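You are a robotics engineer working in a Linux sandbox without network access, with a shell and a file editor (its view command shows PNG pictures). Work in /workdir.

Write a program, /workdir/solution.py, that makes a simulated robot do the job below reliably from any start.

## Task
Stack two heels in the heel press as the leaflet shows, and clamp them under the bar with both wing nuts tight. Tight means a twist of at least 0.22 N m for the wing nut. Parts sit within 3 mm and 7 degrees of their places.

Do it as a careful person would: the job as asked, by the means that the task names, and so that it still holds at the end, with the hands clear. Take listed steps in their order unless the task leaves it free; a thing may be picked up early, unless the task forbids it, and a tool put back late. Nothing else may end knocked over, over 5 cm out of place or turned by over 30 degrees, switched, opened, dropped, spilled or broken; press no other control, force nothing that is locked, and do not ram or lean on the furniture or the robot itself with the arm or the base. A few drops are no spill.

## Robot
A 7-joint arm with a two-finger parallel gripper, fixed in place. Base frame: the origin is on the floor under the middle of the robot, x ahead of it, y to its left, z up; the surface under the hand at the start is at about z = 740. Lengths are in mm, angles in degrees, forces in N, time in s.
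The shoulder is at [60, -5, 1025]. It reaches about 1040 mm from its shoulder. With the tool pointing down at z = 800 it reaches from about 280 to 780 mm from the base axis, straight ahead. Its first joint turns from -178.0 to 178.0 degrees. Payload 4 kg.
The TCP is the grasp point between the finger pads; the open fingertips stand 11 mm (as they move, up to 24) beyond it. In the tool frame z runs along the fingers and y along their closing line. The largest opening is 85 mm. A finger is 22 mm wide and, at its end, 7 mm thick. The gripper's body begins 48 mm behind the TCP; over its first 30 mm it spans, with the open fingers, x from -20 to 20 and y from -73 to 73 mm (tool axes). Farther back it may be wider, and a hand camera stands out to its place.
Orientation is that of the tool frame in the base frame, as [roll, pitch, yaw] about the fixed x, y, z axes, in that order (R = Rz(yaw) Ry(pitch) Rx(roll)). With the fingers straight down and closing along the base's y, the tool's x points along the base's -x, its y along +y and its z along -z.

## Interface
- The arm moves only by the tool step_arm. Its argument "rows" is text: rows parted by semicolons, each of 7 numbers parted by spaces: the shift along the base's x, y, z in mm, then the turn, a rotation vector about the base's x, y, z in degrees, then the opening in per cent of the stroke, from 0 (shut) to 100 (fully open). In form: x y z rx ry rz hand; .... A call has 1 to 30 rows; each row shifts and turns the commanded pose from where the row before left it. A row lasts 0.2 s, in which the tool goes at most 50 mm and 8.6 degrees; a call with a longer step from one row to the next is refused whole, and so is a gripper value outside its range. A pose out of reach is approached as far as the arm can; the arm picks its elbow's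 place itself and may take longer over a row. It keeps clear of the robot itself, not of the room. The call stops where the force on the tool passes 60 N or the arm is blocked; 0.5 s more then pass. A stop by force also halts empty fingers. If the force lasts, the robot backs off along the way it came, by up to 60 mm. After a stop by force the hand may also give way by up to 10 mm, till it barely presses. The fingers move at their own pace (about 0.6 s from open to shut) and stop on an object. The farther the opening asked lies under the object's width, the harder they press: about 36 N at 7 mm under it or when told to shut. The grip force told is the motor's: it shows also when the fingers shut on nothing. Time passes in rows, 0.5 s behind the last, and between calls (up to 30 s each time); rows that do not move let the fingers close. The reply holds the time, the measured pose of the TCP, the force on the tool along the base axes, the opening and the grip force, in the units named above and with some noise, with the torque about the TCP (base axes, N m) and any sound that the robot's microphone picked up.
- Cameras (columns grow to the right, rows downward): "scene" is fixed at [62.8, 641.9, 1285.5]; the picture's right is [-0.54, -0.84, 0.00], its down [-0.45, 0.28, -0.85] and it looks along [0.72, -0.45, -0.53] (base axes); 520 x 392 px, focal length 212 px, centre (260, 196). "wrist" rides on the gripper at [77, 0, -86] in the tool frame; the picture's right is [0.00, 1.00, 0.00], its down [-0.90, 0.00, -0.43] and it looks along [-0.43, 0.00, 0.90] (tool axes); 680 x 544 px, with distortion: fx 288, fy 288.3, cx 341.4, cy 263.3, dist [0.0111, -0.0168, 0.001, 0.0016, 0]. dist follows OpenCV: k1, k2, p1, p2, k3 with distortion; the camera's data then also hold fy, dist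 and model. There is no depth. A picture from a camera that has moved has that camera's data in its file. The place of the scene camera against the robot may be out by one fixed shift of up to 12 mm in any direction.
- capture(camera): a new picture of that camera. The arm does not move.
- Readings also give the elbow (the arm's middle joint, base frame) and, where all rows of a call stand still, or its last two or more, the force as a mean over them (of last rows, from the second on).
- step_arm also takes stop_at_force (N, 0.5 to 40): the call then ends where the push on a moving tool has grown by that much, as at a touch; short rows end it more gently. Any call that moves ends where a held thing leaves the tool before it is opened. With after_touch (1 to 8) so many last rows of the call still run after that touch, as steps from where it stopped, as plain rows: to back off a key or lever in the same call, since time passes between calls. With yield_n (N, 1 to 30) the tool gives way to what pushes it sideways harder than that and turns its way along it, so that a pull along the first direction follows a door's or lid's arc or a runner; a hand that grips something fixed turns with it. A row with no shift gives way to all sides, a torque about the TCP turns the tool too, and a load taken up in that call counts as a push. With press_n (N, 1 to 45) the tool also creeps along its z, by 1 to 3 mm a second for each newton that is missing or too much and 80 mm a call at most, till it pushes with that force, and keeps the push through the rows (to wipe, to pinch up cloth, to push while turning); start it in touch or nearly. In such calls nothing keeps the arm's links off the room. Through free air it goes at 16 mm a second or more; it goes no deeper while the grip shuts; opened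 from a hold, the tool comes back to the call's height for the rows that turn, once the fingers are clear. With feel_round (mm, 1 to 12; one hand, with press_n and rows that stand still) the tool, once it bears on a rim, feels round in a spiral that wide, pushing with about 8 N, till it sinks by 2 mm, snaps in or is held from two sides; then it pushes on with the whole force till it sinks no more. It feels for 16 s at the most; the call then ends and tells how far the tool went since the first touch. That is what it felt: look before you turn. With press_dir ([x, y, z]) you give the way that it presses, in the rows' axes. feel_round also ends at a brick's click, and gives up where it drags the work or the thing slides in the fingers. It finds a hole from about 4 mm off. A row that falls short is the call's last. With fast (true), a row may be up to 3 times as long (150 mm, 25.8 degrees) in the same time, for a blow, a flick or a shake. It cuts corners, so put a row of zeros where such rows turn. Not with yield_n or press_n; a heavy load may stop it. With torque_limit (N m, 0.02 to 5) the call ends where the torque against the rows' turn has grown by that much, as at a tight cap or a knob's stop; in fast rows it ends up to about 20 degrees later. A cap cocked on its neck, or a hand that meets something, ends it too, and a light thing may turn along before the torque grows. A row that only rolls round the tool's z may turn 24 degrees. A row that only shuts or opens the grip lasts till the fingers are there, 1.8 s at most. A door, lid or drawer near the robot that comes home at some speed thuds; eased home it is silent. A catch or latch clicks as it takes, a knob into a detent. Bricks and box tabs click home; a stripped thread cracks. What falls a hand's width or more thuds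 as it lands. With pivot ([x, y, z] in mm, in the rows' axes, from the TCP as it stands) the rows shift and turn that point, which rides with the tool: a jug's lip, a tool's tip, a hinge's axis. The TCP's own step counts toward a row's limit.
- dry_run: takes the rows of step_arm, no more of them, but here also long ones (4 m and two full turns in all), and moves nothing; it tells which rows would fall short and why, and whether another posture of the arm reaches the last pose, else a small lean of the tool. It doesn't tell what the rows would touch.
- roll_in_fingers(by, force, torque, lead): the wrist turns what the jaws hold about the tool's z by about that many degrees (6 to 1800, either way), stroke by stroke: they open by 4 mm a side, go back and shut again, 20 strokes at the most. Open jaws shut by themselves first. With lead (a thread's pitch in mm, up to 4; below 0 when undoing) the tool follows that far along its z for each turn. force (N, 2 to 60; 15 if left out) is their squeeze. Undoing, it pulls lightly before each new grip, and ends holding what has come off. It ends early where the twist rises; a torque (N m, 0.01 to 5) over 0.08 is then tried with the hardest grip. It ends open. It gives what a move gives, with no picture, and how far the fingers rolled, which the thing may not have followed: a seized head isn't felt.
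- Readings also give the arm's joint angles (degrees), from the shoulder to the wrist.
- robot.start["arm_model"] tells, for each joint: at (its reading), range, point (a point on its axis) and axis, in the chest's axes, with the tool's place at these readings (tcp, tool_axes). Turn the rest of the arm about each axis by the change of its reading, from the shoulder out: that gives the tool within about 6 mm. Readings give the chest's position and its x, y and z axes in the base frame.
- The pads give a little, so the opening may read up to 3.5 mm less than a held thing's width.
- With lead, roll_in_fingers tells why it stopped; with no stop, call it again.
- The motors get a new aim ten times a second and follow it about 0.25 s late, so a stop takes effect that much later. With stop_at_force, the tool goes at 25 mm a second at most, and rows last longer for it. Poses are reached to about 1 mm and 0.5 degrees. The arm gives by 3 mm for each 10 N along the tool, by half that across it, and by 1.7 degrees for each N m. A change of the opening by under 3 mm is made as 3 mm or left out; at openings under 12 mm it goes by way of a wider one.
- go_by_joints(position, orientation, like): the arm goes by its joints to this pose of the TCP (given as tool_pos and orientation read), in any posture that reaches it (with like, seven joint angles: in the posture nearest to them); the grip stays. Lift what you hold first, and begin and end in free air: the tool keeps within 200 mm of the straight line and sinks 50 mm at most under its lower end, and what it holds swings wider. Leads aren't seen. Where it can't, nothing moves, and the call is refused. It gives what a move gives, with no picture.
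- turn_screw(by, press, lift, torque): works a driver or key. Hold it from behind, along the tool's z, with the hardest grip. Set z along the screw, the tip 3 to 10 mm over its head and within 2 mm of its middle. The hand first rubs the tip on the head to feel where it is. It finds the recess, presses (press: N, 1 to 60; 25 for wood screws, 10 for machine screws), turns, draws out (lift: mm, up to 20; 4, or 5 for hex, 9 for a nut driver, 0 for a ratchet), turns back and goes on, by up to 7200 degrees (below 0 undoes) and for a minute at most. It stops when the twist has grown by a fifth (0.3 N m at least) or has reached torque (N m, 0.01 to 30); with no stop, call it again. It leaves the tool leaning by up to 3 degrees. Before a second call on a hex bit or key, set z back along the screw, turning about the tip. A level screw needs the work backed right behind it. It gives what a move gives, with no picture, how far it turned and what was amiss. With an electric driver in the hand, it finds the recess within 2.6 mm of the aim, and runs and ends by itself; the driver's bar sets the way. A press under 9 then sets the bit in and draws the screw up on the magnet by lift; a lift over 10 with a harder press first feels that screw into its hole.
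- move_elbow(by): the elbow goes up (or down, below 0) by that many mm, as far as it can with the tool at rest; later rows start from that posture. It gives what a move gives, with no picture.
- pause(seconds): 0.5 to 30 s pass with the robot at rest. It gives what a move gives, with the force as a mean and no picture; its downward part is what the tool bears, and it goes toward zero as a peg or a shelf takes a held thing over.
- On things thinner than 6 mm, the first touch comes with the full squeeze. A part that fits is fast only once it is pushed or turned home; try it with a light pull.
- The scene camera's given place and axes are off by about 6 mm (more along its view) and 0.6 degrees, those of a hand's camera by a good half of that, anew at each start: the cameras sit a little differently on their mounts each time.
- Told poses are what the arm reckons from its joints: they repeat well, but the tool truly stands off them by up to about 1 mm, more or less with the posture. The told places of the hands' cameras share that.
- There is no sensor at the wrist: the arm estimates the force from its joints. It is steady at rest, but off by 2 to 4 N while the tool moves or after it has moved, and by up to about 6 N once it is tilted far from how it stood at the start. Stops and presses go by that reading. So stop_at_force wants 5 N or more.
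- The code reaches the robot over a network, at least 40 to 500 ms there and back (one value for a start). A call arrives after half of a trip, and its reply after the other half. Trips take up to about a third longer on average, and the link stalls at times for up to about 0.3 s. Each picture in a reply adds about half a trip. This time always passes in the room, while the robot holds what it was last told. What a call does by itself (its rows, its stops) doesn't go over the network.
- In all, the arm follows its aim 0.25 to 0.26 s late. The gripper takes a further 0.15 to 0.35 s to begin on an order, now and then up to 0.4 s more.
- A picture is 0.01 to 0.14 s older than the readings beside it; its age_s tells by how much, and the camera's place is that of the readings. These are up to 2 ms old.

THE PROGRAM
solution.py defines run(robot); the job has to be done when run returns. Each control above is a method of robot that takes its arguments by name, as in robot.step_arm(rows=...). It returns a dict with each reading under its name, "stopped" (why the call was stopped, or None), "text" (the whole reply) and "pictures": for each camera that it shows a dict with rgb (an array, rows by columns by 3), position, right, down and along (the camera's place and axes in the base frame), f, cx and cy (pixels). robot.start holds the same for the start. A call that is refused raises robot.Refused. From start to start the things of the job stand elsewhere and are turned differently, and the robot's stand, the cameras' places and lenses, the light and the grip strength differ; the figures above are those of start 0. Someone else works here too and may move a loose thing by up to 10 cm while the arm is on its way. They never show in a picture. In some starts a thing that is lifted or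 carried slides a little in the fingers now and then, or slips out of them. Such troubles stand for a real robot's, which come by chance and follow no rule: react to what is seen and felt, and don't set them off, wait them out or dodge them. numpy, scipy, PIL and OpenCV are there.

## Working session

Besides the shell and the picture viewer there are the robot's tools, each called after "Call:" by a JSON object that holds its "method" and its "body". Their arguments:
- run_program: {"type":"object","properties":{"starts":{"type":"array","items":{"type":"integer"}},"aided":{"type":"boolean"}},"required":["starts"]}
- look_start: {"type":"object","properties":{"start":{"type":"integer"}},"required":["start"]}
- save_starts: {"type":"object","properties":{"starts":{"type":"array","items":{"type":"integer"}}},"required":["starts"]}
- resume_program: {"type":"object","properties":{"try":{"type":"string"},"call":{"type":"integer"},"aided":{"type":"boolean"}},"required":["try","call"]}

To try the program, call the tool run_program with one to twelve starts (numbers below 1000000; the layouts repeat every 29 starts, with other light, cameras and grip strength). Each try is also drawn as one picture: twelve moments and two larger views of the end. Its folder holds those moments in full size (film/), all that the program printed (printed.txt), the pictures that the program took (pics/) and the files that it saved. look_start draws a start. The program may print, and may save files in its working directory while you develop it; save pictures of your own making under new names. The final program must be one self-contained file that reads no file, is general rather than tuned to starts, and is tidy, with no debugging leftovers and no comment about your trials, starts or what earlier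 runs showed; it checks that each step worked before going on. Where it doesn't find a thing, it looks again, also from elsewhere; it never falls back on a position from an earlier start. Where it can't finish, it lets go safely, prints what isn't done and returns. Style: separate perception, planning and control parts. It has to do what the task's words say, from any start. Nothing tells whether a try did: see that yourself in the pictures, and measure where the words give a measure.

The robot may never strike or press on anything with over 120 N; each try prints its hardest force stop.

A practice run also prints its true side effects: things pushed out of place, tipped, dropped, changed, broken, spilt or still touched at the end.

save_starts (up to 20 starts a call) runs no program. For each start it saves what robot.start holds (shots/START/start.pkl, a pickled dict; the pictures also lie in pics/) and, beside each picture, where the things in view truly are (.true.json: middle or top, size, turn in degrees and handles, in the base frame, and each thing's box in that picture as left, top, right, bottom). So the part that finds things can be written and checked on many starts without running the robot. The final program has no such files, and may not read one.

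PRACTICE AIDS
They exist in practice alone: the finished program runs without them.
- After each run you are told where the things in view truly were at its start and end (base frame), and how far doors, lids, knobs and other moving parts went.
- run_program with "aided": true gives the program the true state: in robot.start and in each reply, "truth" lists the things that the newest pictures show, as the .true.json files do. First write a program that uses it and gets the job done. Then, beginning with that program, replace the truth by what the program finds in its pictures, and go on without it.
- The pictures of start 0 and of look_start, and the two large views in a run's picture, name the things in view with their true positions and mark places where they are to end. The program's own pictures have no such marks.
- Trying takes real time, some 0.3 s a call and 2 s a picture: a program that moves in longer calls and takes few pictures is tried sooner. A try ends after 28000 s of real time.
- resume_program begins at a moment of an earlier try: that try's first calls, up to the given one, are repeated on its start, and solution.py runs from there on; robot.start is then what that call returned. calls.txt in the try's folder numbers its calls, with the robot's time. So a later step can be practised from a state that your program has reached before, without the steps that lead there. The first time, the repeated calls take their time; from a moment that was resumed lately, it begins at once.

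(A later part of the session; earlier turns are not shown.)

```bash
cd /workdir; ls; wc -l src/* dev/*; ls runs
```

```text
dev
pics
runs
shots
solution.py
src
start0
  300 src/p0_models.py
  339 src/p1_perception.py
   54 src/p2_planning.py
   63 src/p3_control.py
   45 dev/ba.py
    2 dev/build.sh
   20 dev/cam.py
   19 dev/exp_survey.py
   15 dev/h.py
   25 dev/lib0.py
   57 dev/lib1.py
   17 dev/mont.py
   14 dev/t_cal.py
   20 dev/t_parts.py
    9 dev/t_plate.py
  999 total
002_start0
003_start0
004_start0
005_start0
006_start1
006_start10
006_start13
006_start2
006_start3
006_start5
006_start6
006_start8
```

```bash
cd /workdir; cat src/p0_models.py
```

```text
"""Stack two heels in the heel press, lay the bar on them and tighten both wing nuts.

The file has five parts: models, perception, planning, control and the job itself.
Lengths are in mm, angles in degrees; poses are 4 x 4 matrices in the base frame.
"""
import functools
import itertools
from dataclasses import dataclass

import cv2
import numpy as np
from scipy.optimize import least_squares
from scipy.spatial.transform import Rotation


# ======================================================================================
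# Models: poses, the hand, the press and the parts
# ======================================================================================

class Trouble(Exception):
    """A step did not work; the message says what was seen or felt."""


def shift(x=0.0, y=0.0, z=0.0):
    pose = np.eye(4)
    pose[:3, 3] = x, y, z
    return pose


def turn(x=0.0, y=0.0, z=0.0):
    """The pose of a rotation vector."""
    pose = np.eye(4)
    pose[:3, :3] = cv2.Rodrigues(np.radians([x, y, z], dtype=float))[0]
    return pose


def nudge(six):
    """The pose of three shifts and a rotation vector."""
    return shift(*six[:3]) @ turn(*six[3:])


def inverse(pose):
    return np.linalg.inv(pose)


def apply(pose, points):
    return np.asarray(points, float) @ pose[:3, :3].T + pose[:3, 3]


def difference(start, goal):
    """Shift and rotation vector, along the base axes, that lead from one pose to another."""
    rotation = Rotation.from_matrix(goal[:3, :3] @ start[:3, :3].T)
    return np.r_[goal[:3, 3] - start[:3, 3], rotation.as_rotvec(degrees=True)]


def distance(a, b):
    return float(np.linalg.norm(a[:3, 3] - b[:3, 3]))


def wrap(angle):
    return (angle + 180.0) % 360.0 - 180.0


def yaw_of(pose):
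    """The direction of a pose's x axis, judged by its y axis, which stays level under a tilt."""
    return float(np.degrees(np.arctan2(-pose[0, 1], pose[1, 1])))


def slant_of(pose):
    """The angle between a pose's z axis and the vertical."""
    return float(np.degrees(np.arccos(np.clip(pose[2, 2], -1, 1))))


def level(x, y, z, yaw):
    return shift(x, y, z) @ turn(z=yaw)


def raised(pose, height):
    return shift(z=height) @ pose


def at_height(pose, z):
    return raised(pose, z - pose[2, 3])


DOWN = turn(x=180)


def tool_pose(point, heading, tilt=0.0):
    """Fingers down, the camera on the side of heading; a tilt swings the fingers to that side."""
    return level(*point, heading) @ turn(y=-tilt) @ DOWN


BENCH_Z = 740.0
SHOULDER = np.array([60.0, 0.0, 1025.0])
STROKE = 85.0


def fingertip_z(opening):
    """How far the fingertips stand beyond the TCP; they swing forward as they shut."""
    return np.sqrt(57.15 ** 2 - (opening / 2 - 4.9) ** 2) - 32.0


@functools.lru_cache(maxsize=None)
def hand_boxes(opening):
    """Boxes (lower and upper corners, tool frame) that enclose the hand; fingers first."""
    y, tip = opening / 2, fingertip_z(opening)
    finger = [((-11, y, tip - 38), (11, y + 7, tip)),
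              ((-9, y + 7, tip - 38), (9, y + 12, tip - 7)),
              ((-14, y + 1, tip - 57), (14, y + 18, tip - 37)),
              ((-14, y + 18, tip - 62), (14, y + 31, tip - 44)),
              ((-20, 0.4 * y + 4, tip - 80), (20, 0.5 * y + 52, tip - 57)),
              ((-20, 30, -92), (20, 71, tip - 80))]
    mirrored = [((lo[0], -hi[1], lo[2]), (hi[0], -lo[1], hi[2])) for lo, hi in finger]
    body = [((-20, -42, -100), (20, 42, -48)),
            ((-42, -42, -330), (42, 42, -100)),
            ((-53, -19, -120), (-20, 19, -82)),
            ((38, -46, -172), (86, 46, -138)),
            ((38, -22, -122), (103, 22, -82))]
    return np.array(finger + mirrored + body, float)


def circle(centre, radius, count):
    """Points on a level circle, and their outward normals."""
    angle = (np.arange(count) + 0.5) * 2 * np.pi / count
    normals = np.c_[np.cos(angle), np.sin(angle), np.zeros(count)]
    return np.add(centre, radius * normals), normals


def along_polygon(corners, spacing):
    """Evenly spaced points on an anticlockwise level polygon, and their outward normals."""
    corners = np.asarray(corners, float)
    sides = np.roll(corners, -1, 0) - corners
    lengths = np.linalg.norm(sides, axis=1)
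    ends = np.cumsum(lengths)
    count = int(ends[-1] / spacing)
    run = (np.arange(count) + 0.5) * ends[-1] / count
    side = np.searchsorted(ends, run)
    ahead = sides[side] / lengths[side, None]
    points = corners[side] + ahead * (run - ends[side] + lengths[side])[:, None]
    return np.c_[points, np.zeros(count)], np.c_[ahead[:, 1], -ahead[:, 0], np.zeros(count)]


def rectangle(half_x, half_y):
    return np.array([(half_x, -half_y), (half_x, half_y), (-half_x, half_y), (-half_x, -half_y)], float)


def heel_outline(width, margin=0.0):
    """A heel's outline about the middle of its two pin holes; x points to its round back."""
    radius, corner = width / 2 + margin, width / 2 - 1.5 + margin
    angle = np.radians(np.linspace(-90, 90, 37))
    back = np.c_[width / 2 - 19 + radius * np.cos(angle), radius * np.sin(angle)]
    across = np.linspace(1, -1, 13)
    return np.r_[back, np.c_[-18 - margin - 2 * across ** 2, corner * across]]


# The press, about the middle of its plate's top; x points away from its lettering.
PLATE = rectangle(54, 134)
PLATE_HEIGHT = 16.0
SCREWS = [(x, y, 0.5) for x in (-43, 43) for y in (-124, 124)]
HEEL_PLACES = (46.0, -46.0)
PIN_HOLES = (10.0, -10.0)
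PIN_HEIGHT = 40.7
STUD_X, STUD_PLACES, STUD_HEIGHT = 3.0, (108.0, -108.0), 63.3

# The leaflet is a tent card: half its width, half its depth and its height.
LEAFLET = (210.0, 96.5, 265.0)

# Picture channels. A model edge names the one that falls from its inside to its outside.
BRIGHT, DARK, WARM, YELLOW, EITHER = range(5)


@dataclass
class Edges:
    """Points on a thing's edges; seen from the camera, the inside lies left of each tangent."""
    points: np.ndarray
    tangents: np.ndarray
    channels: np.ndarray
    weights: np.ndarray

    @staticmethod
    def flat(points, normals, channels, weight=1.0):
        ones = np.ones(len(points))
        return Edges(points, np.cross((0, 0, 1), normals), (channels * ones).astype(int), weight * ones)

    @staticmethod
    def join(*groups):
        return Edges(*(np.concatenate(columns) for columns in zip(*(vars(group).values() for group in groups))))

    def only(self, chosen):
        return Edges(*(column[chosen] for column in vars(self).values()))


def press_edges(_eye):
    """The screws' sockets and both sides of the printed heel outlines."""
    groups = [Edges.flat(*circle(screw, 1.9, 12), DARK, 2.0) for screw in SCREWS]
    for y in HEEL_PLACES:
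        points, normals = along_polygon(heel_outline(58, 1.9) + (0, y), 5.0)
        groups.append(Edges.flat(points + 0.9 * normals, normals, BRIGHT, 0.3))
        groups.append(Edges.flat(points - 0.9 * normals, normals, DARK, 0.3))
    return Edges.join(*groups)


def leaflet_edges(_eye):
    """The foot and the sides of the leaflet's front face, about the middle of its foot."""
    half, depth, height = LEAFLET
    slope = np.hypot(depth, height)
    points, normals = along_polygon(rectangle(slope / 2, half) + (slope / 2, 0), 12.0)
    face = turn(y=-np.degrees(np.arctan2(height, depth)))
    edges = Edges.flat(points, normals, BRIGHT).only(points[:, 0] < 0.7 * slope)
    return Edges(apply(face, edges.points), apply(face, edges.tangents), edges.channels, edges.weights)


class Slab:
    """A flat part; its frame lies in its underside."""

    def __init__(self, name, colour, outline, thickness, holes, hole_radius):
        self.name, self.colour, self.outline, self.thickness = name, colour, outline, thickness
        self.holes, self.hole_radius = holes, hole_radius
        self.rim, self.normals = along_polygon(outline, 5.0 if colour == "metal" else 2.5)
        self.middle = np.r_[(outline.min(0) + outline.max(0)) / 2, thickness / 2]
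        self.rests = [np.eye(4)]
        self.hull = np.r_[self.rim, self.rim + (0, 0, thickness)]

    def faces(self):
        """Point sets whose pictures make up the part's patch of colour."""
        return [np.c_[self.outline, np.full(len(self.outline), self.thickness)]]

    def edges(self, eye):
        top = self.rim + (0, 0, self.thickness)
        wall = ((eye - top) * self.normals).sum(1) * self.thickness / max(eye[2], 30.0)
        if self.colour == "black":
            rim = Edges.flat(np.where(wall[:, None] > 0, self.rim, top), self.normals, DARK, np.where(wall > 0, 0.6, 1))
        elif self.colour == "metal":
            rim = Edges.flat(top, self.normals, EITHER)
        else:
            rim = Edges.flat(top, self.normals, np.where(wall > 1, BRIGHT, WARM), np.where(abs(wall) < 1, 0.5, 1))
        return Edges.join(rim, *(Edges.flat(*circle((0, y, self.thickness), self.hole_radius, 16), DARK, 2.0)
                                 for y in self.holes))


class WingNut:
    """Its frame lies in its foot, with z along the thread and y along the wings."""
    name, colour = "wing nut", "brass"
    RADIUS, LENGTH, SPAN, TIP_Z = 8.5, 12.0, 42.0, 15.5
    WING = [(7.0, 3.0), (11.0, 3.3), (20.9, 12.5), (21.0, 18.5), (19.2, 21.4), (16.0, 22.0), (12.2, 21.3), (7.0, 11.0)]
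    middle = np.array([0, 0, 11.0])
    LYING, UPRIGHT = shift(z=RADIUS) @ turn(y=90), np.eye(4)
    rests = [LYING, UPRIGHT]

    def __init__(self):
        hub = np.concatenate([circle((0, 0, z), self.RADIUS, 24)[0] for z in (0, self.LENGTH)])
        wing = np.array([(x, y, z) for x in (-1.6, 1.6) for y, z in self.WING])
        self.pieces = [hub, wing, wing * (1, -1, 1)]
        self.hull = np.concatenate(self.pieces)

    def faces(self):
        return [piece[cv2.convexHull(piece[:, axes].astype(np.float32), returnPoints=False).ravel()]
                for piece in self.pieces for axes in ([0, 1], [1, 2], [0, 2])]

    def edges(self, eye):
        """The nut's silhouette as seen from the eye."""
        facing = np.linalg.inv(Rotation.align_vectors([eye - self.middle], [(0, 0, 1)])[0].as_matrix())

        def flatten(points):
            local = (points - eye) @ facing.T
            return (local[:, :2] * 100 / -local[:, 2:]).astype(np.float32)

        rings = [piece[cv2.convexHull(flatten(piece), returnPoints=False).ravel()] for piece in self.pieces]
        points, tangents = [], []
        for ring in rings:
            others = [flatten(other) for other in rings if other is not ring]
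            for a, b in zip(ring, np.roll(ring, -1, 0)):
                count = int(np.linalg.norm(np.diff(flatten(np.array([a, b])), axis=0)) * np.linalg.norm(eye) / 150 + 0.6)
                along = a + np.outer((np.arange(count) + 0.5) / max(count, 1), b - a)
                for point, flat in zip(along, flatten(along).tolist()):
                    if all(cv2.pointPolygonTest(other, flat, True) < -0.3 for other in others):
                        points.append(point)
                        tangents.append((b - a) / np.linalg.norm(b - a))
        return Edges(np.array(points), np.array(tangents), np.full(len(points), YELLOW), np.ones(len(points)))


LIFTS = [Slab(f"{size} heel lift", colour, heel_outline(width), 9.0, PIN_HOLES, 2.5)
         for size, colour, width in (("largest", "brown", 58), ("large", "tan", 54),
                                     ("medium", "brown", 50), ("small", "tan", 46))]
TIP = Slab("rubber heel tip", "black", heel_outline(44), 8.0, (), 0)
BAR = Slab("press bar", "metal", rectangle(14, 124), 12.0, STUD_PLACES, 4.8)
NUT = WingNut()
LAYERS = LIFTS + [TIP]
KINDS = LAYERS + [BAR, NUT]


@dataclass(eq=False)
class Part:
    kind: object
    pose: np.ndarray

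    @property
    def middle(self):
        return apply(self.pose, self.kind.middle)
```

```bash
cd /workdir; cat src/p1_perception.py
```

```text
# ======================================================================================
# Perception
# ======================================================================================

def hidden_by_hand(eye, points, opening, margin):
    """Which points the hand hides from an eye, all in the tool frame."""
    boxes = hand_boxes(round(opening))[:-1]
    rays = (points - eye)[:, None, :]
    rays = np.where(np.abs(rays) < 1e-9, 1e-9, rays)
    a, b = (boxes[:, 0] - margin - eye) / rays, (boxes[:, 1] + margin - eye) / rays
    enter, leave = np.minimum(a, b).max(2), np.maximum(a, b).min(2)
    return ((enter < leave) & (enter < 1) & (leave > 0)).any(1)


class View:
    """A picture of the wrist camera, with the camera's pose and the hand's state."""

    def __init__(self, picture, tool, opening, mount):
        axes = np.array([picture["right"], picture["down"], picture["along"]], float).T
        self.told = shift(*picture["position"])
        self.told[:3, :3] = Rotation.from_matrix(axes).as_matrix()
        self.tool, self.opening = tool, opening
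        self.focal = np.array([picture["f"], picture.get("fy", picture["f"])])
        self.centre = np.array([picture["cx"], picture["cy"]])
        self.distortion = picture.get("dist", np.zeros(5))
        self.rgb = np.asarray(picture["rgb"], np.float32)
        self.remount(mount)
        self.free = self._free_pixels()
        gains = self._balance()
        self.rgb = np.minimum(self.rgb * gains, 255 * gains.min())
        red, green, blue = np.moveaxis(cv2.GaussianBlur(self.rgb, (0, 0), 0.7), -1, 0)
        light = (red + green + blue) / 3
        self.channels = np.dstack([light, -light, 2 * (red - blue), 1.5 * (green - blue)])

    def remount(self, mount):
        """Set the camera's error on its mount: a pose in the camera's told frame."""
        self.camera = self.told @ mount
        self.eye = self.camera[:3, 3]

    def _free_pixels(self):
        rows, columns = self.rgb.shape[:2]
        u, v = np.meshgrid(np.arange(2, columns, 4), np.arange(2, rows, 4))
        rays = np.c_[(np.c_[u.ravel(), v.ravel()] - self.centre) / self.focal, np.ones(u.size)]
        camera = inverse(self.tool) @ self.camera
        hidden = hidden_by_hand(camera[:3, 3], apply(camera, 400 * rays), self.opening, 3.0)
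        free = (~hidden).reshape(u.shape).astype(np.uint8)
        return cv2.resize(free, (columns, rows), interpolation=cv2.INTER_NEAREST)

    def _balance(self):
        """Gains that make the bench, the commonest greyish surface, a neutral grey of 1."""
        pixels = self.rgb[self.free > 0][::7] + 1
        spread = np.log(pixels.max(1) / pixels.min(1))
        greyish = pixels[(spread < 0.3) & (pixels.mean(1) > 0.8 * np.median(pixels.mean(1)))]
        return (1 / np.median(greyish if len(greyish) > 200 else pixels, axis=0)).astype(np.float32)

    def project(self, points):
        local = (np.asarray(points, float) - self.eye) @ self.camera[:3, :3]
        depth = np.maximum(local[..., 2], 1e-3)
        x, y = np.clip(local[..., 0] / depth, -1.7, 1.7), np.clip(local[..., 1] / depth, -1.7, 1.7)
        k1, k2, p1, p2, k3 = self.distortion
        r2 = x * x + y * y
        gain = 1 + np.minimum(r2, 2.9) * (k1 + np.minimum(r2, 2.9) * (k2 + np.minimum(r2, 2.9) * k3))
        bent = [x * gain + 2 * p1 * x * y + p2 * (r2 + 2 * x * x), y * gain + p1 * (r2 + 2 * y * y) + 2 * p2 * x * y]
        return np.stack(bent, -1) * self.focal + self.centre

    def sees(self, points, margin=1.0):
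        """Which points lie in the picture and are not behind the hand."""
        u, v = self.project(points).T
        inside = (u > 4) & (v > 4) & (u < self.rgb.shape[1] - 5) & (v < self.rgb.shape[0] - 5)
        back = inverse(self.tool)
        return inside & ~hidden_by_hand(apply(back, self.eye), apply(back, points), self.opening, margin)


class Sheet:
    """A view redrawn to scale on a plane: columns run along the plane's x, rows along its y."""

    def __init__(self, view, plane, half_x, half_y, step):
        self.plane, self.step = plane, step
        x, y = np.meshgrid(np.arange(-half_x, half_x + step / 2, step), np.arange(-half_y, half_y + step / 2, step))
        self.corner = np.array([x[0, 0], y[0, 0]])
        self.points = apply(plane, np.stack([x, y, 0 * x], -1))
        pixels = view.project(self.points).astype(np.float32)
        self.rgb = cv2.remap(view.rgb, pixels, None, cv2.INTER_LINEAR, borderMode=cv2.BORDER_REPLICATE)
        self.seen = cv2.remap(view.free, pixels, None, cv2.INTER_NEAREST) > 0

    def pose_at(self, column, row, yaw=0.0):
        return self.plane @ level(*(self.corner + self.step * np.array([column, row])), 0, yaw)


def plate_candidates(view):
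    """Poses of green patches that may be the press, those most like its plate first."""
    sheet = Sheet(view, shift(*view.eye[:2], BENCH_Z + PLATE_HEIGHT), 600, 600, 2.5)
    red, green, blue = np.moveaxis(cv2.GaussianBlur(sheet.rgb, (0, 0), 1.0) + 0.02, -1, 0)
    found = []
    for tint in (1.05, 1.1, 1.18):
        mask = ((green > tint * red) & (green > 0.98 * blue) & (green > 0.2) & sheet.seen).astype(np.uint8)
        mask = cv2.morphologyEx(mask, cv2.MORPH_CLOSE, np.ones((5, 5)))
        mask = cv2.morphologyEx(mask, cv2.MORPH_OPEN, np.ones((3, 3)))
        for contour in cv2.findContours(mask, cv2.RETR_EXTERNAL, cv2.CHAIN_APPROX_SIMPLE)[0]:
            if cv2.contourArea(contour) * sheet.step ** 2 > 3000:
                centre, sides, angle = cv2.minAreaRect(contour)
                unlike = np.abs(np.sort(sides) * sheet.step - 2 * PLATE[1]).sum()
                found.append((unlike, sheet.pose_at(*centre, angle + 90 * (sides[0] > sides[1]))))
    return [pose for _, pose in sorted(found, key=lambda item: item[0])]


@dataclass
class Fit:
    """A model's pose, and the share of its visible edges that the picture bears out."""
    pose: np.ndarray
    support: float
    seen: float


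def trace_edges(view, pose, edges, reach):
    """Search across the edges' pictures for the steps that they cause.

    Returns the visible edges, the steps' pixels, the directions of search and which steps were found.
    """
    edges = edges.only(view.sees(apply(pose, edges.points)))
    if len(edges.points) < 6:
        return edges.only(slice(0)), np.zeros((0, 2)), np.zeros((0, 2)), np.zeros(0, bool)
    pixels = view.project(apply(pose, edges.points))
    ahead = view.project(apply(pose, edges.points + 0.2 * edges.tangents)) - pixels
    ahead /= np.linalg.norm(ahead, axis=1, keepdims=True) + 1e-9
    across = np.c_[-ahead[:, 1], ahead[:, 0]]
    reach = max(1.6, reach * view.focal[0] / np.linalg.norm(apply(pose, edges.points.mean(0)) - view.eye))
    offsets = np.arange(-np.ceil(2 * reach) - 3, np.ceil(2 * reach) + 4) / 2
    lines = pixels[:, None] + offsets[:, None] * across[:, None]
    profiles = sum(cv2.remap(view.channels, (lines + side * ahead[:, None]).astype(np.float32), None, cv2.INTER_CUBIC)
                   for side in (-0.8, 0, 0.8)) / 3
    rows = np.arange(len(pixels))
    profiles = profiles[rows, :, edges.channels % 4]
    fall = profiles[:, :-4] + profiles[:, 1:-3] - profiles[:, 3:-1] - profiles[:, 4:]
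    fall = np.where(edges.channels[:, None] == EITHER, np.abs(fall), fall)
    before, at, after = fall[:, :-2], fall[:, 1:-1], fall[:, 2:]
    peaks = np.where((at >= before) & (at > after) & (at > 0.07), np.sqrt(np.abs(at)), 0)
    best = (peaks * np.exp(-0.5 * (offsets[3:-3] / reach) ** 2)).argmax(1)
    before, at, after = before[rows, best], at[rows, best], after[rows, best]
    fine = np.clip(0.25 * (after - before) / np.maximum(2 * at - before - after, 1e-6), -0.25, 0.25)
    return edges, pixels + (offsets[3:-3][best] + fine)[:, None] * across, across, peaks[rows, best] > 0


def misfit(view, pose, trace):
    """How many pixels each model edge lies from its step in the picture."""
    edges, pixels, across, found = trace
    return ((view.project(apply(pose, edges.points)) - pixels) * across).sum(1) * found


def softened(errors, weights, scale):
    """Residuals whose squares grow only slowly beyond the scale, so that false steps count little."""
    return np.sign(errors) * np.sqrt(weights * np.log1p((errors / scale) ** 2)) * scale / 0.5


def support_of(view, pose, trace):
    edges, _, _, found = trace
    return float((edges.weights * (found & (np.abs(misfit(view, pose, trace)) < 1))).sum() / (edges.weights.sum() + 1e-9))


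def fit_model(view, model, pose, spread, reaches=(4, 2.5, 1.5, 1), pivot=None):
    """Fit a model's edges to a picture. The spread tells how far the pose may shift and turn, about a pivot."""
    pivot = shift(*pose[:3, 3]) if pivot is None else pivot
    spread, local = np.array(spread, float), inverse(pivot) @ pose
    change = np.zeros(6)
    for reach in reaches:
        edges = model(apply(inverse(pose), view.eye))
        trace = trace_edges(view, pose, edges, reach)

        def residuals(change):
            errors = misfit(view, pivot @ nudge(change * spread) @ local, trace)
            return np.r_[softened(errors, trace[0].weights, 0.3 + 0.3 * reach), change]

        change = least_squares(residuals, change, max_nfev=12, xtol=1e-4).x
        pose = pivot @ nudge(change * spread) @ local
    return Fit(pose, support_of(view, pose, trace), len(trace[0].points) / len(edges.points))


def fit_press(view, guess):
    """The press's pose from a rough one, whichever way round it stands."""
    fits = [fit_model(view, press_edges, guess @ level(x, y, 0, yaw), (10, 10, 4, 0.3, 0.3, 3), (6, 4, 2.5, 1.5))
            for yaw in (0, 180) for x, y in ((0, 0), (-7, 0), (7, 0), (0, 7), (0, -7))]
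    best = max(fits, key=lambda fit: fit.support * min(1, 2 * fit.seen))
    return Fit(level(*best.pose[:3, 3], yaw_of(best.pose)), best.support, best.seen)


def calibrate(views, press):
    """Solve for the camera's error on its mount and the press's pose, from views in different directions."""
    fits = [fit_press_near(view, press) for view in views]
    good = [(view, fit) for view, fit in zip(views, fits) if fit.support > 0.6 and fit.seen > 0.5]
    if len(good) < 4:
        raise Trouble("the press was not seen well enough to calibrate the camera")
    traces = [trace_edges(view, fit.pose, press_edges(None), 1) for view, fit in good]
    spread = np.array([4, 4, 4, 0.5, 0.5, 0.5, 20, 20, 1, 5])

    def unpack(change):
        change = change * spread
        return nudge(change[:6]), level(*(press[:2, 3] + change[6:8]), BENCH_Z + PLATE_HEIGHT + change[8],
                                        yaw_of(press) + change[9])

    def residuals(change):
        mount, pose = unpack(change)
        errors = []
        for (view, _), trace in zip(good, traces):
            view.remount(mount)
            errors.append(softened(misfit(view, pose, trace), trace[0].weights / 20, 1.0))
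        return np.concatenate(errors + [change])

    return unpack(least_squares(residuals, np.zeros(10)).x)


def fit_press_near(view, press):
    fits = [fit_model(view, press_edges, press @ shift(x, y), (6, 6, 4, 0.6, 0.6, 1), (5, 3, 2, 1.5, 1))
            for x, y in ((0, 0), (-4, -4), (4, 4), (-4, 4), (4, -4))]
    return max(fits, key=lambda fit: fit.support)


def find_leaflet(views, press):
    """The pose of the middle of the leaflet's foot: a long, straight step from the bench up to white."""
    best, guess = 0.0, None
    for yaw in np.arange(-45, 46, 1.5):
        plane = at_height(press, BENCH_Z) @ level(200, 0, 0, yaw)
        total, count = 0, 0
        for view in views:
            sheet = Sheet(view, plane, 150, 510, 3.0)
            light = sheet.rgb.min(2)
            ratio = np.minimum(light[:, 6:], light[:, 4:-2]) / (np.maximum(light[:, :-6], light[:, 2:-4]) + 0.05)
            seen = sheet.seen[:, 6:] & sheet.seen[:, :-6]
            total, count = total + np.clip(5 * (ratio - 1), 0, 1) * seen, count + seen
        step = (total / np.maximum(count, 1)).astype(np.float32)
        length = int(2 * LEAFLET[0] / sheet.step)
        score = cv2.blur(step, (1, length)) * 1.8 - cv2.blur(step, (1, length + 40)) * 0.8 * (length + 40) / length
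        row, column = np.unravel_index(score.argmax(), score.shape)
        if score[row, column] > best:
            best, guess = score[row, column], sheet.pose_at(column + 3, row)
    if best < 0.4:
        return None
    fits = [fit_model(view, leaflet_edges, guess, (5, 20, 0.01, 0.01, 0.01, 1), (25, 12, 6, 3)) for view in views]
    return max(fits, key=lambda fit: fit.support * fit.seen).pose


def colour_mask(sheet, colour):
    """The sheet's pixels that have a part's colour."""
    red, green, blue = np.moveaxis(cv2.GaussianBlur(sheet.rgb, (0, 0), 0.7) + 0.01, -1, 0)
    light = (red + green + blue) / 3
    ruddy, golden = (red - green) / (red + green), (green - blue) / (green + blue)
    size = int(55 / sheet.step) | 1
    around = cv2.blur(cv2.morphologyEx(light, cv2.MORPH_CLOSE, np.ones((size, size))), (9, 9))
    return sheet.seen & {
        "brown": (ruddy > 0.12) & (golden < 0.2) & (golden > 0.02) & (light < 0.95),
        "tan": (ruddy > -0.02) & (ruddy < 0.15) & (golden > 0.08) & (golden < 0.25) & (light > 0.6 * around),
        "brass": (golden > 0.21) & (ruddy > -0.03),
        "black": (light < 0.62 * around) & (np.abs(ruddy) < 0.07) & (np.abs(golden) < 0.1) & (light > 0.1),
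    }[colour]


def patch_of(kind, pose, eye, height, step, half):
    """A picture of a part's patch of colour on the level plane at a height, centred under its middle."""
    patch = np.zeros((2 * half + 1,) * 2, np.uint8)
    for face in kind.faces():
        rays = apply(pose, face) - eye
        points = eye[:2] + rays[:, :2] * (height - eye[2]) / rays[:, 2:] - apply(pose, kind.middle)[:2]
        cv2.fillPoly(patch, [np.round((points / step + half) * 16).astype(np.int32)], 1, shift=4)
    return patch


def resting(kind, rest, point, yaw, floor=BENCH_Z):
    """The pose of a part that rests on the floor in a given way, with its middle over a point."""
    return level(point[0], point[1], floor, yaw) @ shift(*-apply(rest, kind.middle)[:2]) @ rest


def match_patches(view, kind, near, floor):
    """Poses near a point at which a part's shape covers its colour, and little of it lies around."""
    step, half, height = 1.25, 32, floor + 9
    sheet = Sheet(view, shift(near[0], near[1], height), 85, 85, step)
    mask = colour_mask(sheet, kind.colour).astype(np.float32)
    guesses = []
    for rest in kind.rests:
        best, angle = -1.0, 0.0
        for yaw in range(0, 360, 8):
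            patch = patch_of(kind, resting(kind, rest, near, yaw, floor), view.eye, height, step, half)
            ring = cv2.dilate(patch, np.ones((7, 7))) - patch
            score = cv2.filter2D(mask, -1, np.float32(patch / patch.sum() - ring / ring.sum()),
                                 borderType=cv2.BORDER_CONSTANT)
            best, angle = np.maximum(best, score), np.where(score > best, yaw, angle)
        peaks = (best >= cv2.dilate(np.float32(best), np.ones((25, 25))) - 1e-6) & (best > 0.45)
        for row, column in zip(*np.nonzero(peaks)):
            point = sheet.points[row, column]
            guesses.append((best[row, column], resting(kind, rest, point, angle[row, column], floor)))
    return guesses


def bar_guesses(sheet):
    """Poses of the bar at pairs of dark spots that lie as far apart as its holes."""
    light = np.log(sheet.rgb.mean(2) + 0.1)
    size = int(18 / sheet.step) | 1
    depth = cv2.GaussianBlur(cv2.morphologyEx(light, cv2.MORPH_BLACKHAT, np.ones((size, size))), (0, 0), 2.5 / sheet.step)
    spots = (depth >= cv2.dilate(depth, np.ones((size, size)))) & (depth > 0.3) & sheet.seen
    around = cv2.morphologyEx(sheet.rgb.min(2), cv2.MORPH_CLOSE, np.ones((size, size)))
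    for a, b in itertools.combinations(sheet.points[spots & (around > 0.6)], 2):
        if abs(np.linalg.norm(a - b) - 2 * STUD_PLACES[0]) < 6:
            yield level(*(a + b)[:2] / 2, BENCH_Z, np.degrees(np.arctan2(*(a - b)[1::-1])) + 90)


ON_BENCH = (5, 5, 0.3, 0.2, 0.2, 8)


def fit_resting(view, kind, guess):
    spread = (5, 5, 0.3, 4, 4, 10) if kind is NUT else ON_BENCH
    return fit_model(view, kind.edges, guess, spread, pivot=shift(*apply(guess, kind.middle)))


def find_parts(view, kinds, allowed, floor=BENCH_Z):
    """The loose parts of some kinds that a view shows, as (part, fit); allowed tells where they may lie."""
    span = 1.3 * (view.eye[2] - floor)
    sheet = Sheet(view, shift(*view.eye[:2], floor + 9), span, span, span / 330)
    candidates = []
    for colour in sorted({kind.colour for kind in kinds} - {"metal"}):
        mask = cv2.morphologyEx(colour_mask(sheet, colour).astype(np.uint8), cv2.MORPH_OPEN, np.ones((3, 3)))
        _, _, stats, centres = cv2.connectedComponentsWithStats(mask)
        for area, centre in zip(stats[1:, cv2.CC_STAT_AREA] * sheet.step ** 2, centres[1:]):
            near = sheet.pose_at(*centre)[:3, 3]
            if (60 < area < 1500 if colour == "brass" else 900 < area < 9000) and allowed(view, near):
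                for kind in kinds:
                    if kind.colour == colour:
                        candidates += [(score, kind, guess) for score, guess in match_patches(view, kind, near, floor)]
    if BAR in kinds:
        sheet = Sheet(view, raised(sheet.plane, 3), span, span, sheet.step)
        candidates += [(0.8, BAR, guess) for guess in bar_guesses(sheet)
                       if all(allowed(view, end) for end in apply(guess, [(0, y, 12) for y in STUD_PLACES]))]
    fits = [(score, kind, fit_resting(view, kind, guess)) for score, kind, guess in candidates]
    found = []
    for score, kind, fit in sorted(fits, key=lambda item: -item[0] - item[2].support):
        part = Part(kind, fit.pose)
        if fit.support > 0.62 and fit.seen > 0.75 and score + fit.support > 1.3:
            if all(np.linalg.norm(part.middle - other.middle) > 18 for other, _ in found):
                found.append((part, fit))
    return found
```

```bash
cd /workdir; cat src/p2_planning.py src/p3_control.py; cat dev/exp_survey.py dev/h.py dev/t_parts.py dev/t_cal.py dev/build.sh dev/mont.py
```

```text
# ======================================================================================
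# Planning
# ======================================================================================

UPPER_ARM, FOREARM, WRIST_TO_TCP = 420.8, 314.4, 309.5
ROAMING_Z = 1080.0


def posture(tool):
    """Joint angles for a tool pose with the elbow up, or None where it is not in easy reach."""
    wrist = apply(tool, (0, 0, -WRIST_TO_TCP)) - SHOULDER
    span = np.linalg.norm(wrist)
    if not 300 < span < UPPER_ARM + FOREARM - 12:
        return None
    q1 = np.degrees(np.arctan2(wrist[1], wrist[0]))
    q4 = np.degrees(np.arccos((span ** 2 - UPPER_ARM ** 2 - FOREARM ** 2) / (2 * UPPER_ARM * FOREARM)))
    q2 = np.degrees(np.arccos(wrist[2] / span) - np.arcsin(FOREARM * np.sin(np.radians(q4)) / span))
    rest = (turn(y=-q2 - q4) @ turn(z=-q1) @ tool @ turn(z=180))[:3, :3]
    q5, q7 = -np.degrees([np.arctan2(rest[1, 2], rest[0, 2]), np.arctan2(rest[2, 1], -rest[2, 0])])
    q6 = np.degrees(np.arccos(np.clip(rest[2, 2], -1, 1)))
    if not 12 < q6 < 108 or abs(q5) > 110 or abs(q7) > 168:
        return None
    return np.array([q1, q2, 0, q4, q5, q6, q7])


def between(start, goal, stride=25.0, swing=7.0, laps=0):
    """Poses along a straight line, the last being the goal; laps adds whole turns about the vertical."""
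    yaw = wrap(yaw_of(goal) - yaw_of(start)) + 360 * laps
    lean = difference(start, turn(z=-yaw) @ goal)[3:]
    count = max(1, int(np.ceil(max(distance(start, goal) / stride, (abs(yaw) + np.linalg.norm(lean)) / swing))))
    poses = []
    for share in np.arange(1, count + 1) / count:
        pose = turn(z=share * yaw) @ turn(*(share * lean)) @ start
        pose[:3, 3] = (1 - share) * start[:3, 3] + share * goal[:3, 3]
        poses.append(pose)
    return poses


def azimuth(point):
    return float(np.degrees(np.arctan2(point[1] - SHOULDER[1], point[0] - SHOULDER[0])))


def overlook(point, heading=None):
    """A high pose in reach from which the camera looks down on a place on the bench."""
    outward = azimuth(point)
    heading = outward if heading is None else heading
    for back in range(0, 900, 15):
        pose = level(point[0], point[1], 0, outward) @ shift(x=-back)
        pose = tool_pose(apply(level(*pose[:3, 3], heading), (-70, 0, ROAMING_Z)), heading, 18)
        if posture(pose) is not None:
            return pose
    return tool_pose(apply(level(*SHOULDER[:2], 0, outward), (450, 0, ROAMING_Z)), outward, 18)


# ======================================================================================
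# Control
# ======================================================================================

class Arm:
    """Moves the tool through poses, works the fingers and takes pictures."""

    def __init__(self, robot):
        self.robot = robot
        self.mount = np.eye(4)
        self._read(robot.start)
        self.asked = min(self.opening, STROKE)
        self._lose_aim()

    def _read(self, reply):
        self.reply = reply
        self.pose = shift(*reply["tool_pos"])
        self.pose[:3, :3] = Rotation.from_euler("xyz", reply["orientation"], degrees=True).as_matrix()
        self.opening = float(reply["gripper_width"])
        self.joints = np.array(reply["joint angles"], float)
        self.force = np.array(reply["wrist_force"], float)

    def _lose_aim(self):
        """The commanded pose is not told; after a stop it is estimated anew from where the tool rests."""
        self.aim, self.landings = self.pose.copy(), 1

    def _send(self, poses, **options):
        """One call of step_arm; returns why it stopped, or None."""
        hand = np.clip(100 * self.asked / STROKE, 0, 100)
        rows = [np.r_[difference(a, b), hand] for a, b in zip([self.aim] + poses, poses)]
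        self._read(self.robot.step_arm(rows=";".join(" ".join(f"{v:.3f}" for v in row) for row in rows), **options))
        self.aim = poses[-1]
        if self.reply["stopped"]:
            self._lose_aim()
        return self.reply["stopped"]

    def travel(self, poses):
        """Go through poses in free air."""
        for first in range(0, len(poses), 30):
            stopped = self._send(poses[first:first + 30])
            error = difference(self.aim, self.pose)
            if stopped or np.linalg.norm(error[:3]) > 5 or np.linalg.norm(error[3:]) > 3:
                self._lose_aim()
                raise Trouble(f"the arm did not get through ({stopped or 'it fell short'})")
            self.landings += 1
            share = error / min(self.landings, 12)
            self.aim = shift(*(self.aim[:3, 3] + share[:3])) @ turn(*share[3:]) @ shift(*-self.aim[:3, 3]) @ self.aim

    def move(self, goal, stride=25.0):
        self.travel(between(self.aim, goal, stride))

    def swing_to(self, goal):
        """Go by joints, high above the bench, into the posture with the elbow up."""
        angles = Rotation.from_matrix(goal[:3, :3]).as_euler("xyz", degrees=True)
        self._read(self.robot.go_by_joints(position=goal[:3, 3].tolist(), orientation=angles.tolist(),
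                                           like=posture(goal).tolist()))
        self._lose_aim()

    def look(self):
        picture = self.robot.capture(camera="wrist")["pictures"]["wrist"]
        return View(picture, self.pose, self.opening, self.mount)

import pickle
def run(robot):
    arm=Arm(robot); log=[]
    v=View(robot.start['pictures']['wrist'],arm.pose,arm.opening,np.eye(4))
    P=plate_candidates(v)[0][0]
    def look():
        pic=robot.capture(camera='wrist')['pictures']['wrist']; log.append((pic,arm.pose,arm.opening)); return View(pic,arm.pose,arm.opening,np.eye(4))
    arm.move(at_height(arm.aim,1110))
    arm.swing_to(overlook(P[:3,3]))
    c=plate_candidates(look()); P=c[0][0]
    if abs(wrap(yaw_of(P)-azimuth(P[:3,3])))>90: P=P@turn(z=180)
    h=yaw_of(P)
    for x,y in ((0,330),(110,0),(0,-330)):
        arm.move(overlook(apply(P,(x,y,0)),h),45); look()
    for x,y,z,hh,t in ((-60,0,200,0,0),(-60,0,110,0,0),(-70,0,130,0,25),(-25,30,150,-80,0),(-25,-30,150,80,0),(-30,0,130,150,0)):
        arm.move(tool_pose(apply(P,(x,y,z)),h+hh,t),45); look()
    pickle.dump((log,P),open('views.pkl','wb'))
    print(c[0][1],np.round(P[:3,3]),round(h),arm.joints)
import pickle,glob,json,time,sys
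exec(''.join(open(f).read() for f in sorted(glob.glob('/workdir/src/p*.py'))))
np.set_printoptions(precision=2,suppress=True,linewidth=170)
def truth(i):
    t=json.load(open(f'/workdir/shots/{i}/pics/000_wrist.true.json'))['things']+json.load(open(f'/workdir/shots/{i}/pics/000_scene.true.json'))['things']
    return sorted(set((x['name'],tuple(x['centre']),x['yaw']) for x in t if any(k in x['name'] for k in ('heel','bar','nut'))))
def survey(i):
    log,P=pickle.load(open(f'/workdir/runs/006_start{i}/views.pkl','rb'))
    return [View(p,T,o,np.eye(4)) for p,T,o in log],P
def startview(i):
    d=pickle.load(open(f'/workdir/shots/{i}/start.pkl','rb'))
    T=shift(*d['tool_pos']); T[:3,:3]=Rotation.from_euler('xyz',d['orientation'],degrees=True).as_matrix()
    return View(d['pictures']['wrist'],T,85,np.eye(4))
def show(rgb,g=130): return (rgb*g).clip(0,255).astype(np.uint8)[...,::-1].copy()
SV=[1,2,3,5,6,8,10,13]
exec(open('/workdir/dev/h.py').read())
cal=pickle.load(open('/tmp/cal.pkl','rb'))
for i in (map(int,sys.argv[1:]) if sys.argv[1:] else SV):
    vs,_=survey(i); m,P,L=cal[i]; T=[t for t in truth(i) if 'leaf' not in t[0]]
    def allowed(view,p):
        q=apply(inverse(P),p); l=apply(inverse(L),p)
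        return not(abs(q[0])<54 and abs(q[1])<134) and not (l[0]>0 and abs(l[1])<210)
    for k,v in enumerate(vs):
        v.remount(m); t=time.time(); F=find_parts(v,KINDS,allowed); t=time.time()-t
        hit=set(); errs=[]; bad=[]
        for p,f in F:
            d=[np.hypot(*(p.middle[:2]-c[:2])) if n==p.kind.name else 99 for n,c,y in T]; j=int(np.argmin(d))
            ye=wrap(yaw_of(p.pose)-90-T[j][2]) if p.kind is not NUT else wrap(yaw_of(p.pose)-T[j][2]-180)
            if p.kind is BAR: ye=wrap(2*ye)/2
            elif p.kind is not NUT: ye=wrap(ye+180) if abs(ye)>90 else ye
            if d[j]<4 and abs(ye)<6: hit.add(j); errs.append((d[j],abs(ye),f.support))
            else: bad.append((p.kind.name,p.middle.round(),round(d[j],1),round(ye),round(f.support,2)))
        miss=[(T[j][0],T[j][1][:2],round(np.hypot(*(np.array(T[j][1][:2])-v.eye[:2]))/(v.eye[2]-740),1)) for j in range(len(T)) if j not in hit and v.sees(np.array(T[j][1])+np.array([(35,35,0),(-35,35,0),(35,-35,0),(-35,-35,0)])*(3.5 if 'bar' in T[j][0] else 1),2).all() and np.hypot(*(np.array(T[j][1][:2])-v.eye[:2]))<1.1*(v.eye[2]-740)]
        e=np.array(errs+[(0,0,1)])
        if bad or miss or k==0: print(i,k,'t%.1f'%t,len(hit),'max',e.max(0)[:2],'minsup %.2f'%e[:,2].min(),'BAD',bad,'MISS',miss)
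exec(open('/workdir/dev/h.py').read())
LT={1:(732,550,-54),2:(665,494,-44),3:(836,-115,-85),5:(891,-58,-85),6:(955,-78,-97),8:(792,58,-79),10:(844,379,-33),13:(956,-153,-86)}
out={}
for i in SV:
    vs,P=survey(i); t=time.time()
    c=plate_candidates(vs[0]); f=fit_press(vs[0],c[0]); t1=time.time()
    print(i,'press',f.pose[:3,3],round(yaw_of(f.pose),2),round(f.support,2),'near',[round(fit_press_near(v,f.pose).support,2) for v in vs[4:]])
    t2=time.time(); m,P=calibrate(vs[4:],f.pose); t3=time.time()
    for v in vs: v.remount(m)
    print('   mount',difference(np.eye(4),m),P[:3,3],round(yaw_of(P),2),'resid',np.array([difference(P,fit_model(v,press_edges,P,(3,3,3,.01,.01,.01),(1.5,1)).pose)[:3] for v in vs[4:]]).std(0))
    L=find_leaflet(vs[:4],P); t4=time.time()
    print('   leaflet',None if L is None else (apply(L,(96.5,0,0))[:2]-LT[i][:2],round(yaw_of(L)-90-LT[i][2],1)),'t',np.array([t1-t,t3-t2,t4-t3]))
    out[i]=(m,P,L)
pickle.dump(out,open('/tmp/cal.pkl','wb'))
#!/bin/bash
cd /workdir; cat src/p*.py $1 > solution.py; python3 -c "import ast;ast.parse(open('solution.py').read())"
import cv2, numpy as np, sys
# usage: mont.py out cols scale [rot] files...
out,cols,scale=sys.argv[1],int(sys.argv[2]),float(sys.argv[3])
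fs=sys.argv[4:]
rot=False
if fs[0]=='rot': rot=True; fs=fs[1:]
ims=[]
for f in fs:
    im=cv2.imread(f)
    if rot: im=im[::-1,::-1].copy()
    im=cv2.resize(im,None,fx=scale,fy=scale,interpolation=cv2.INTER_CUBIC if scale>1 else cv2.INTER_AREA)
    cv2.putText(im,'/'.join(f.split('/')[-3::2]),(5,18),0,0.55,(0,255,255),1)
    ims.append(im)
h=max(i.shape[0] for i in ims); w=max(i.shape[1] for i in ims)
ims=[cv2.copyMakeBorder(i,0,h-i.shape[0],0,w-i.shape[1],0) for i in ims]
while len(ims)%cols: ims.append(np.zeros_like(ims[0]))
cv2.imwrite(out,np.vstack([np.hstack(ims[r:r+cols]) for r in range(0,len(ims),cols)]))
```

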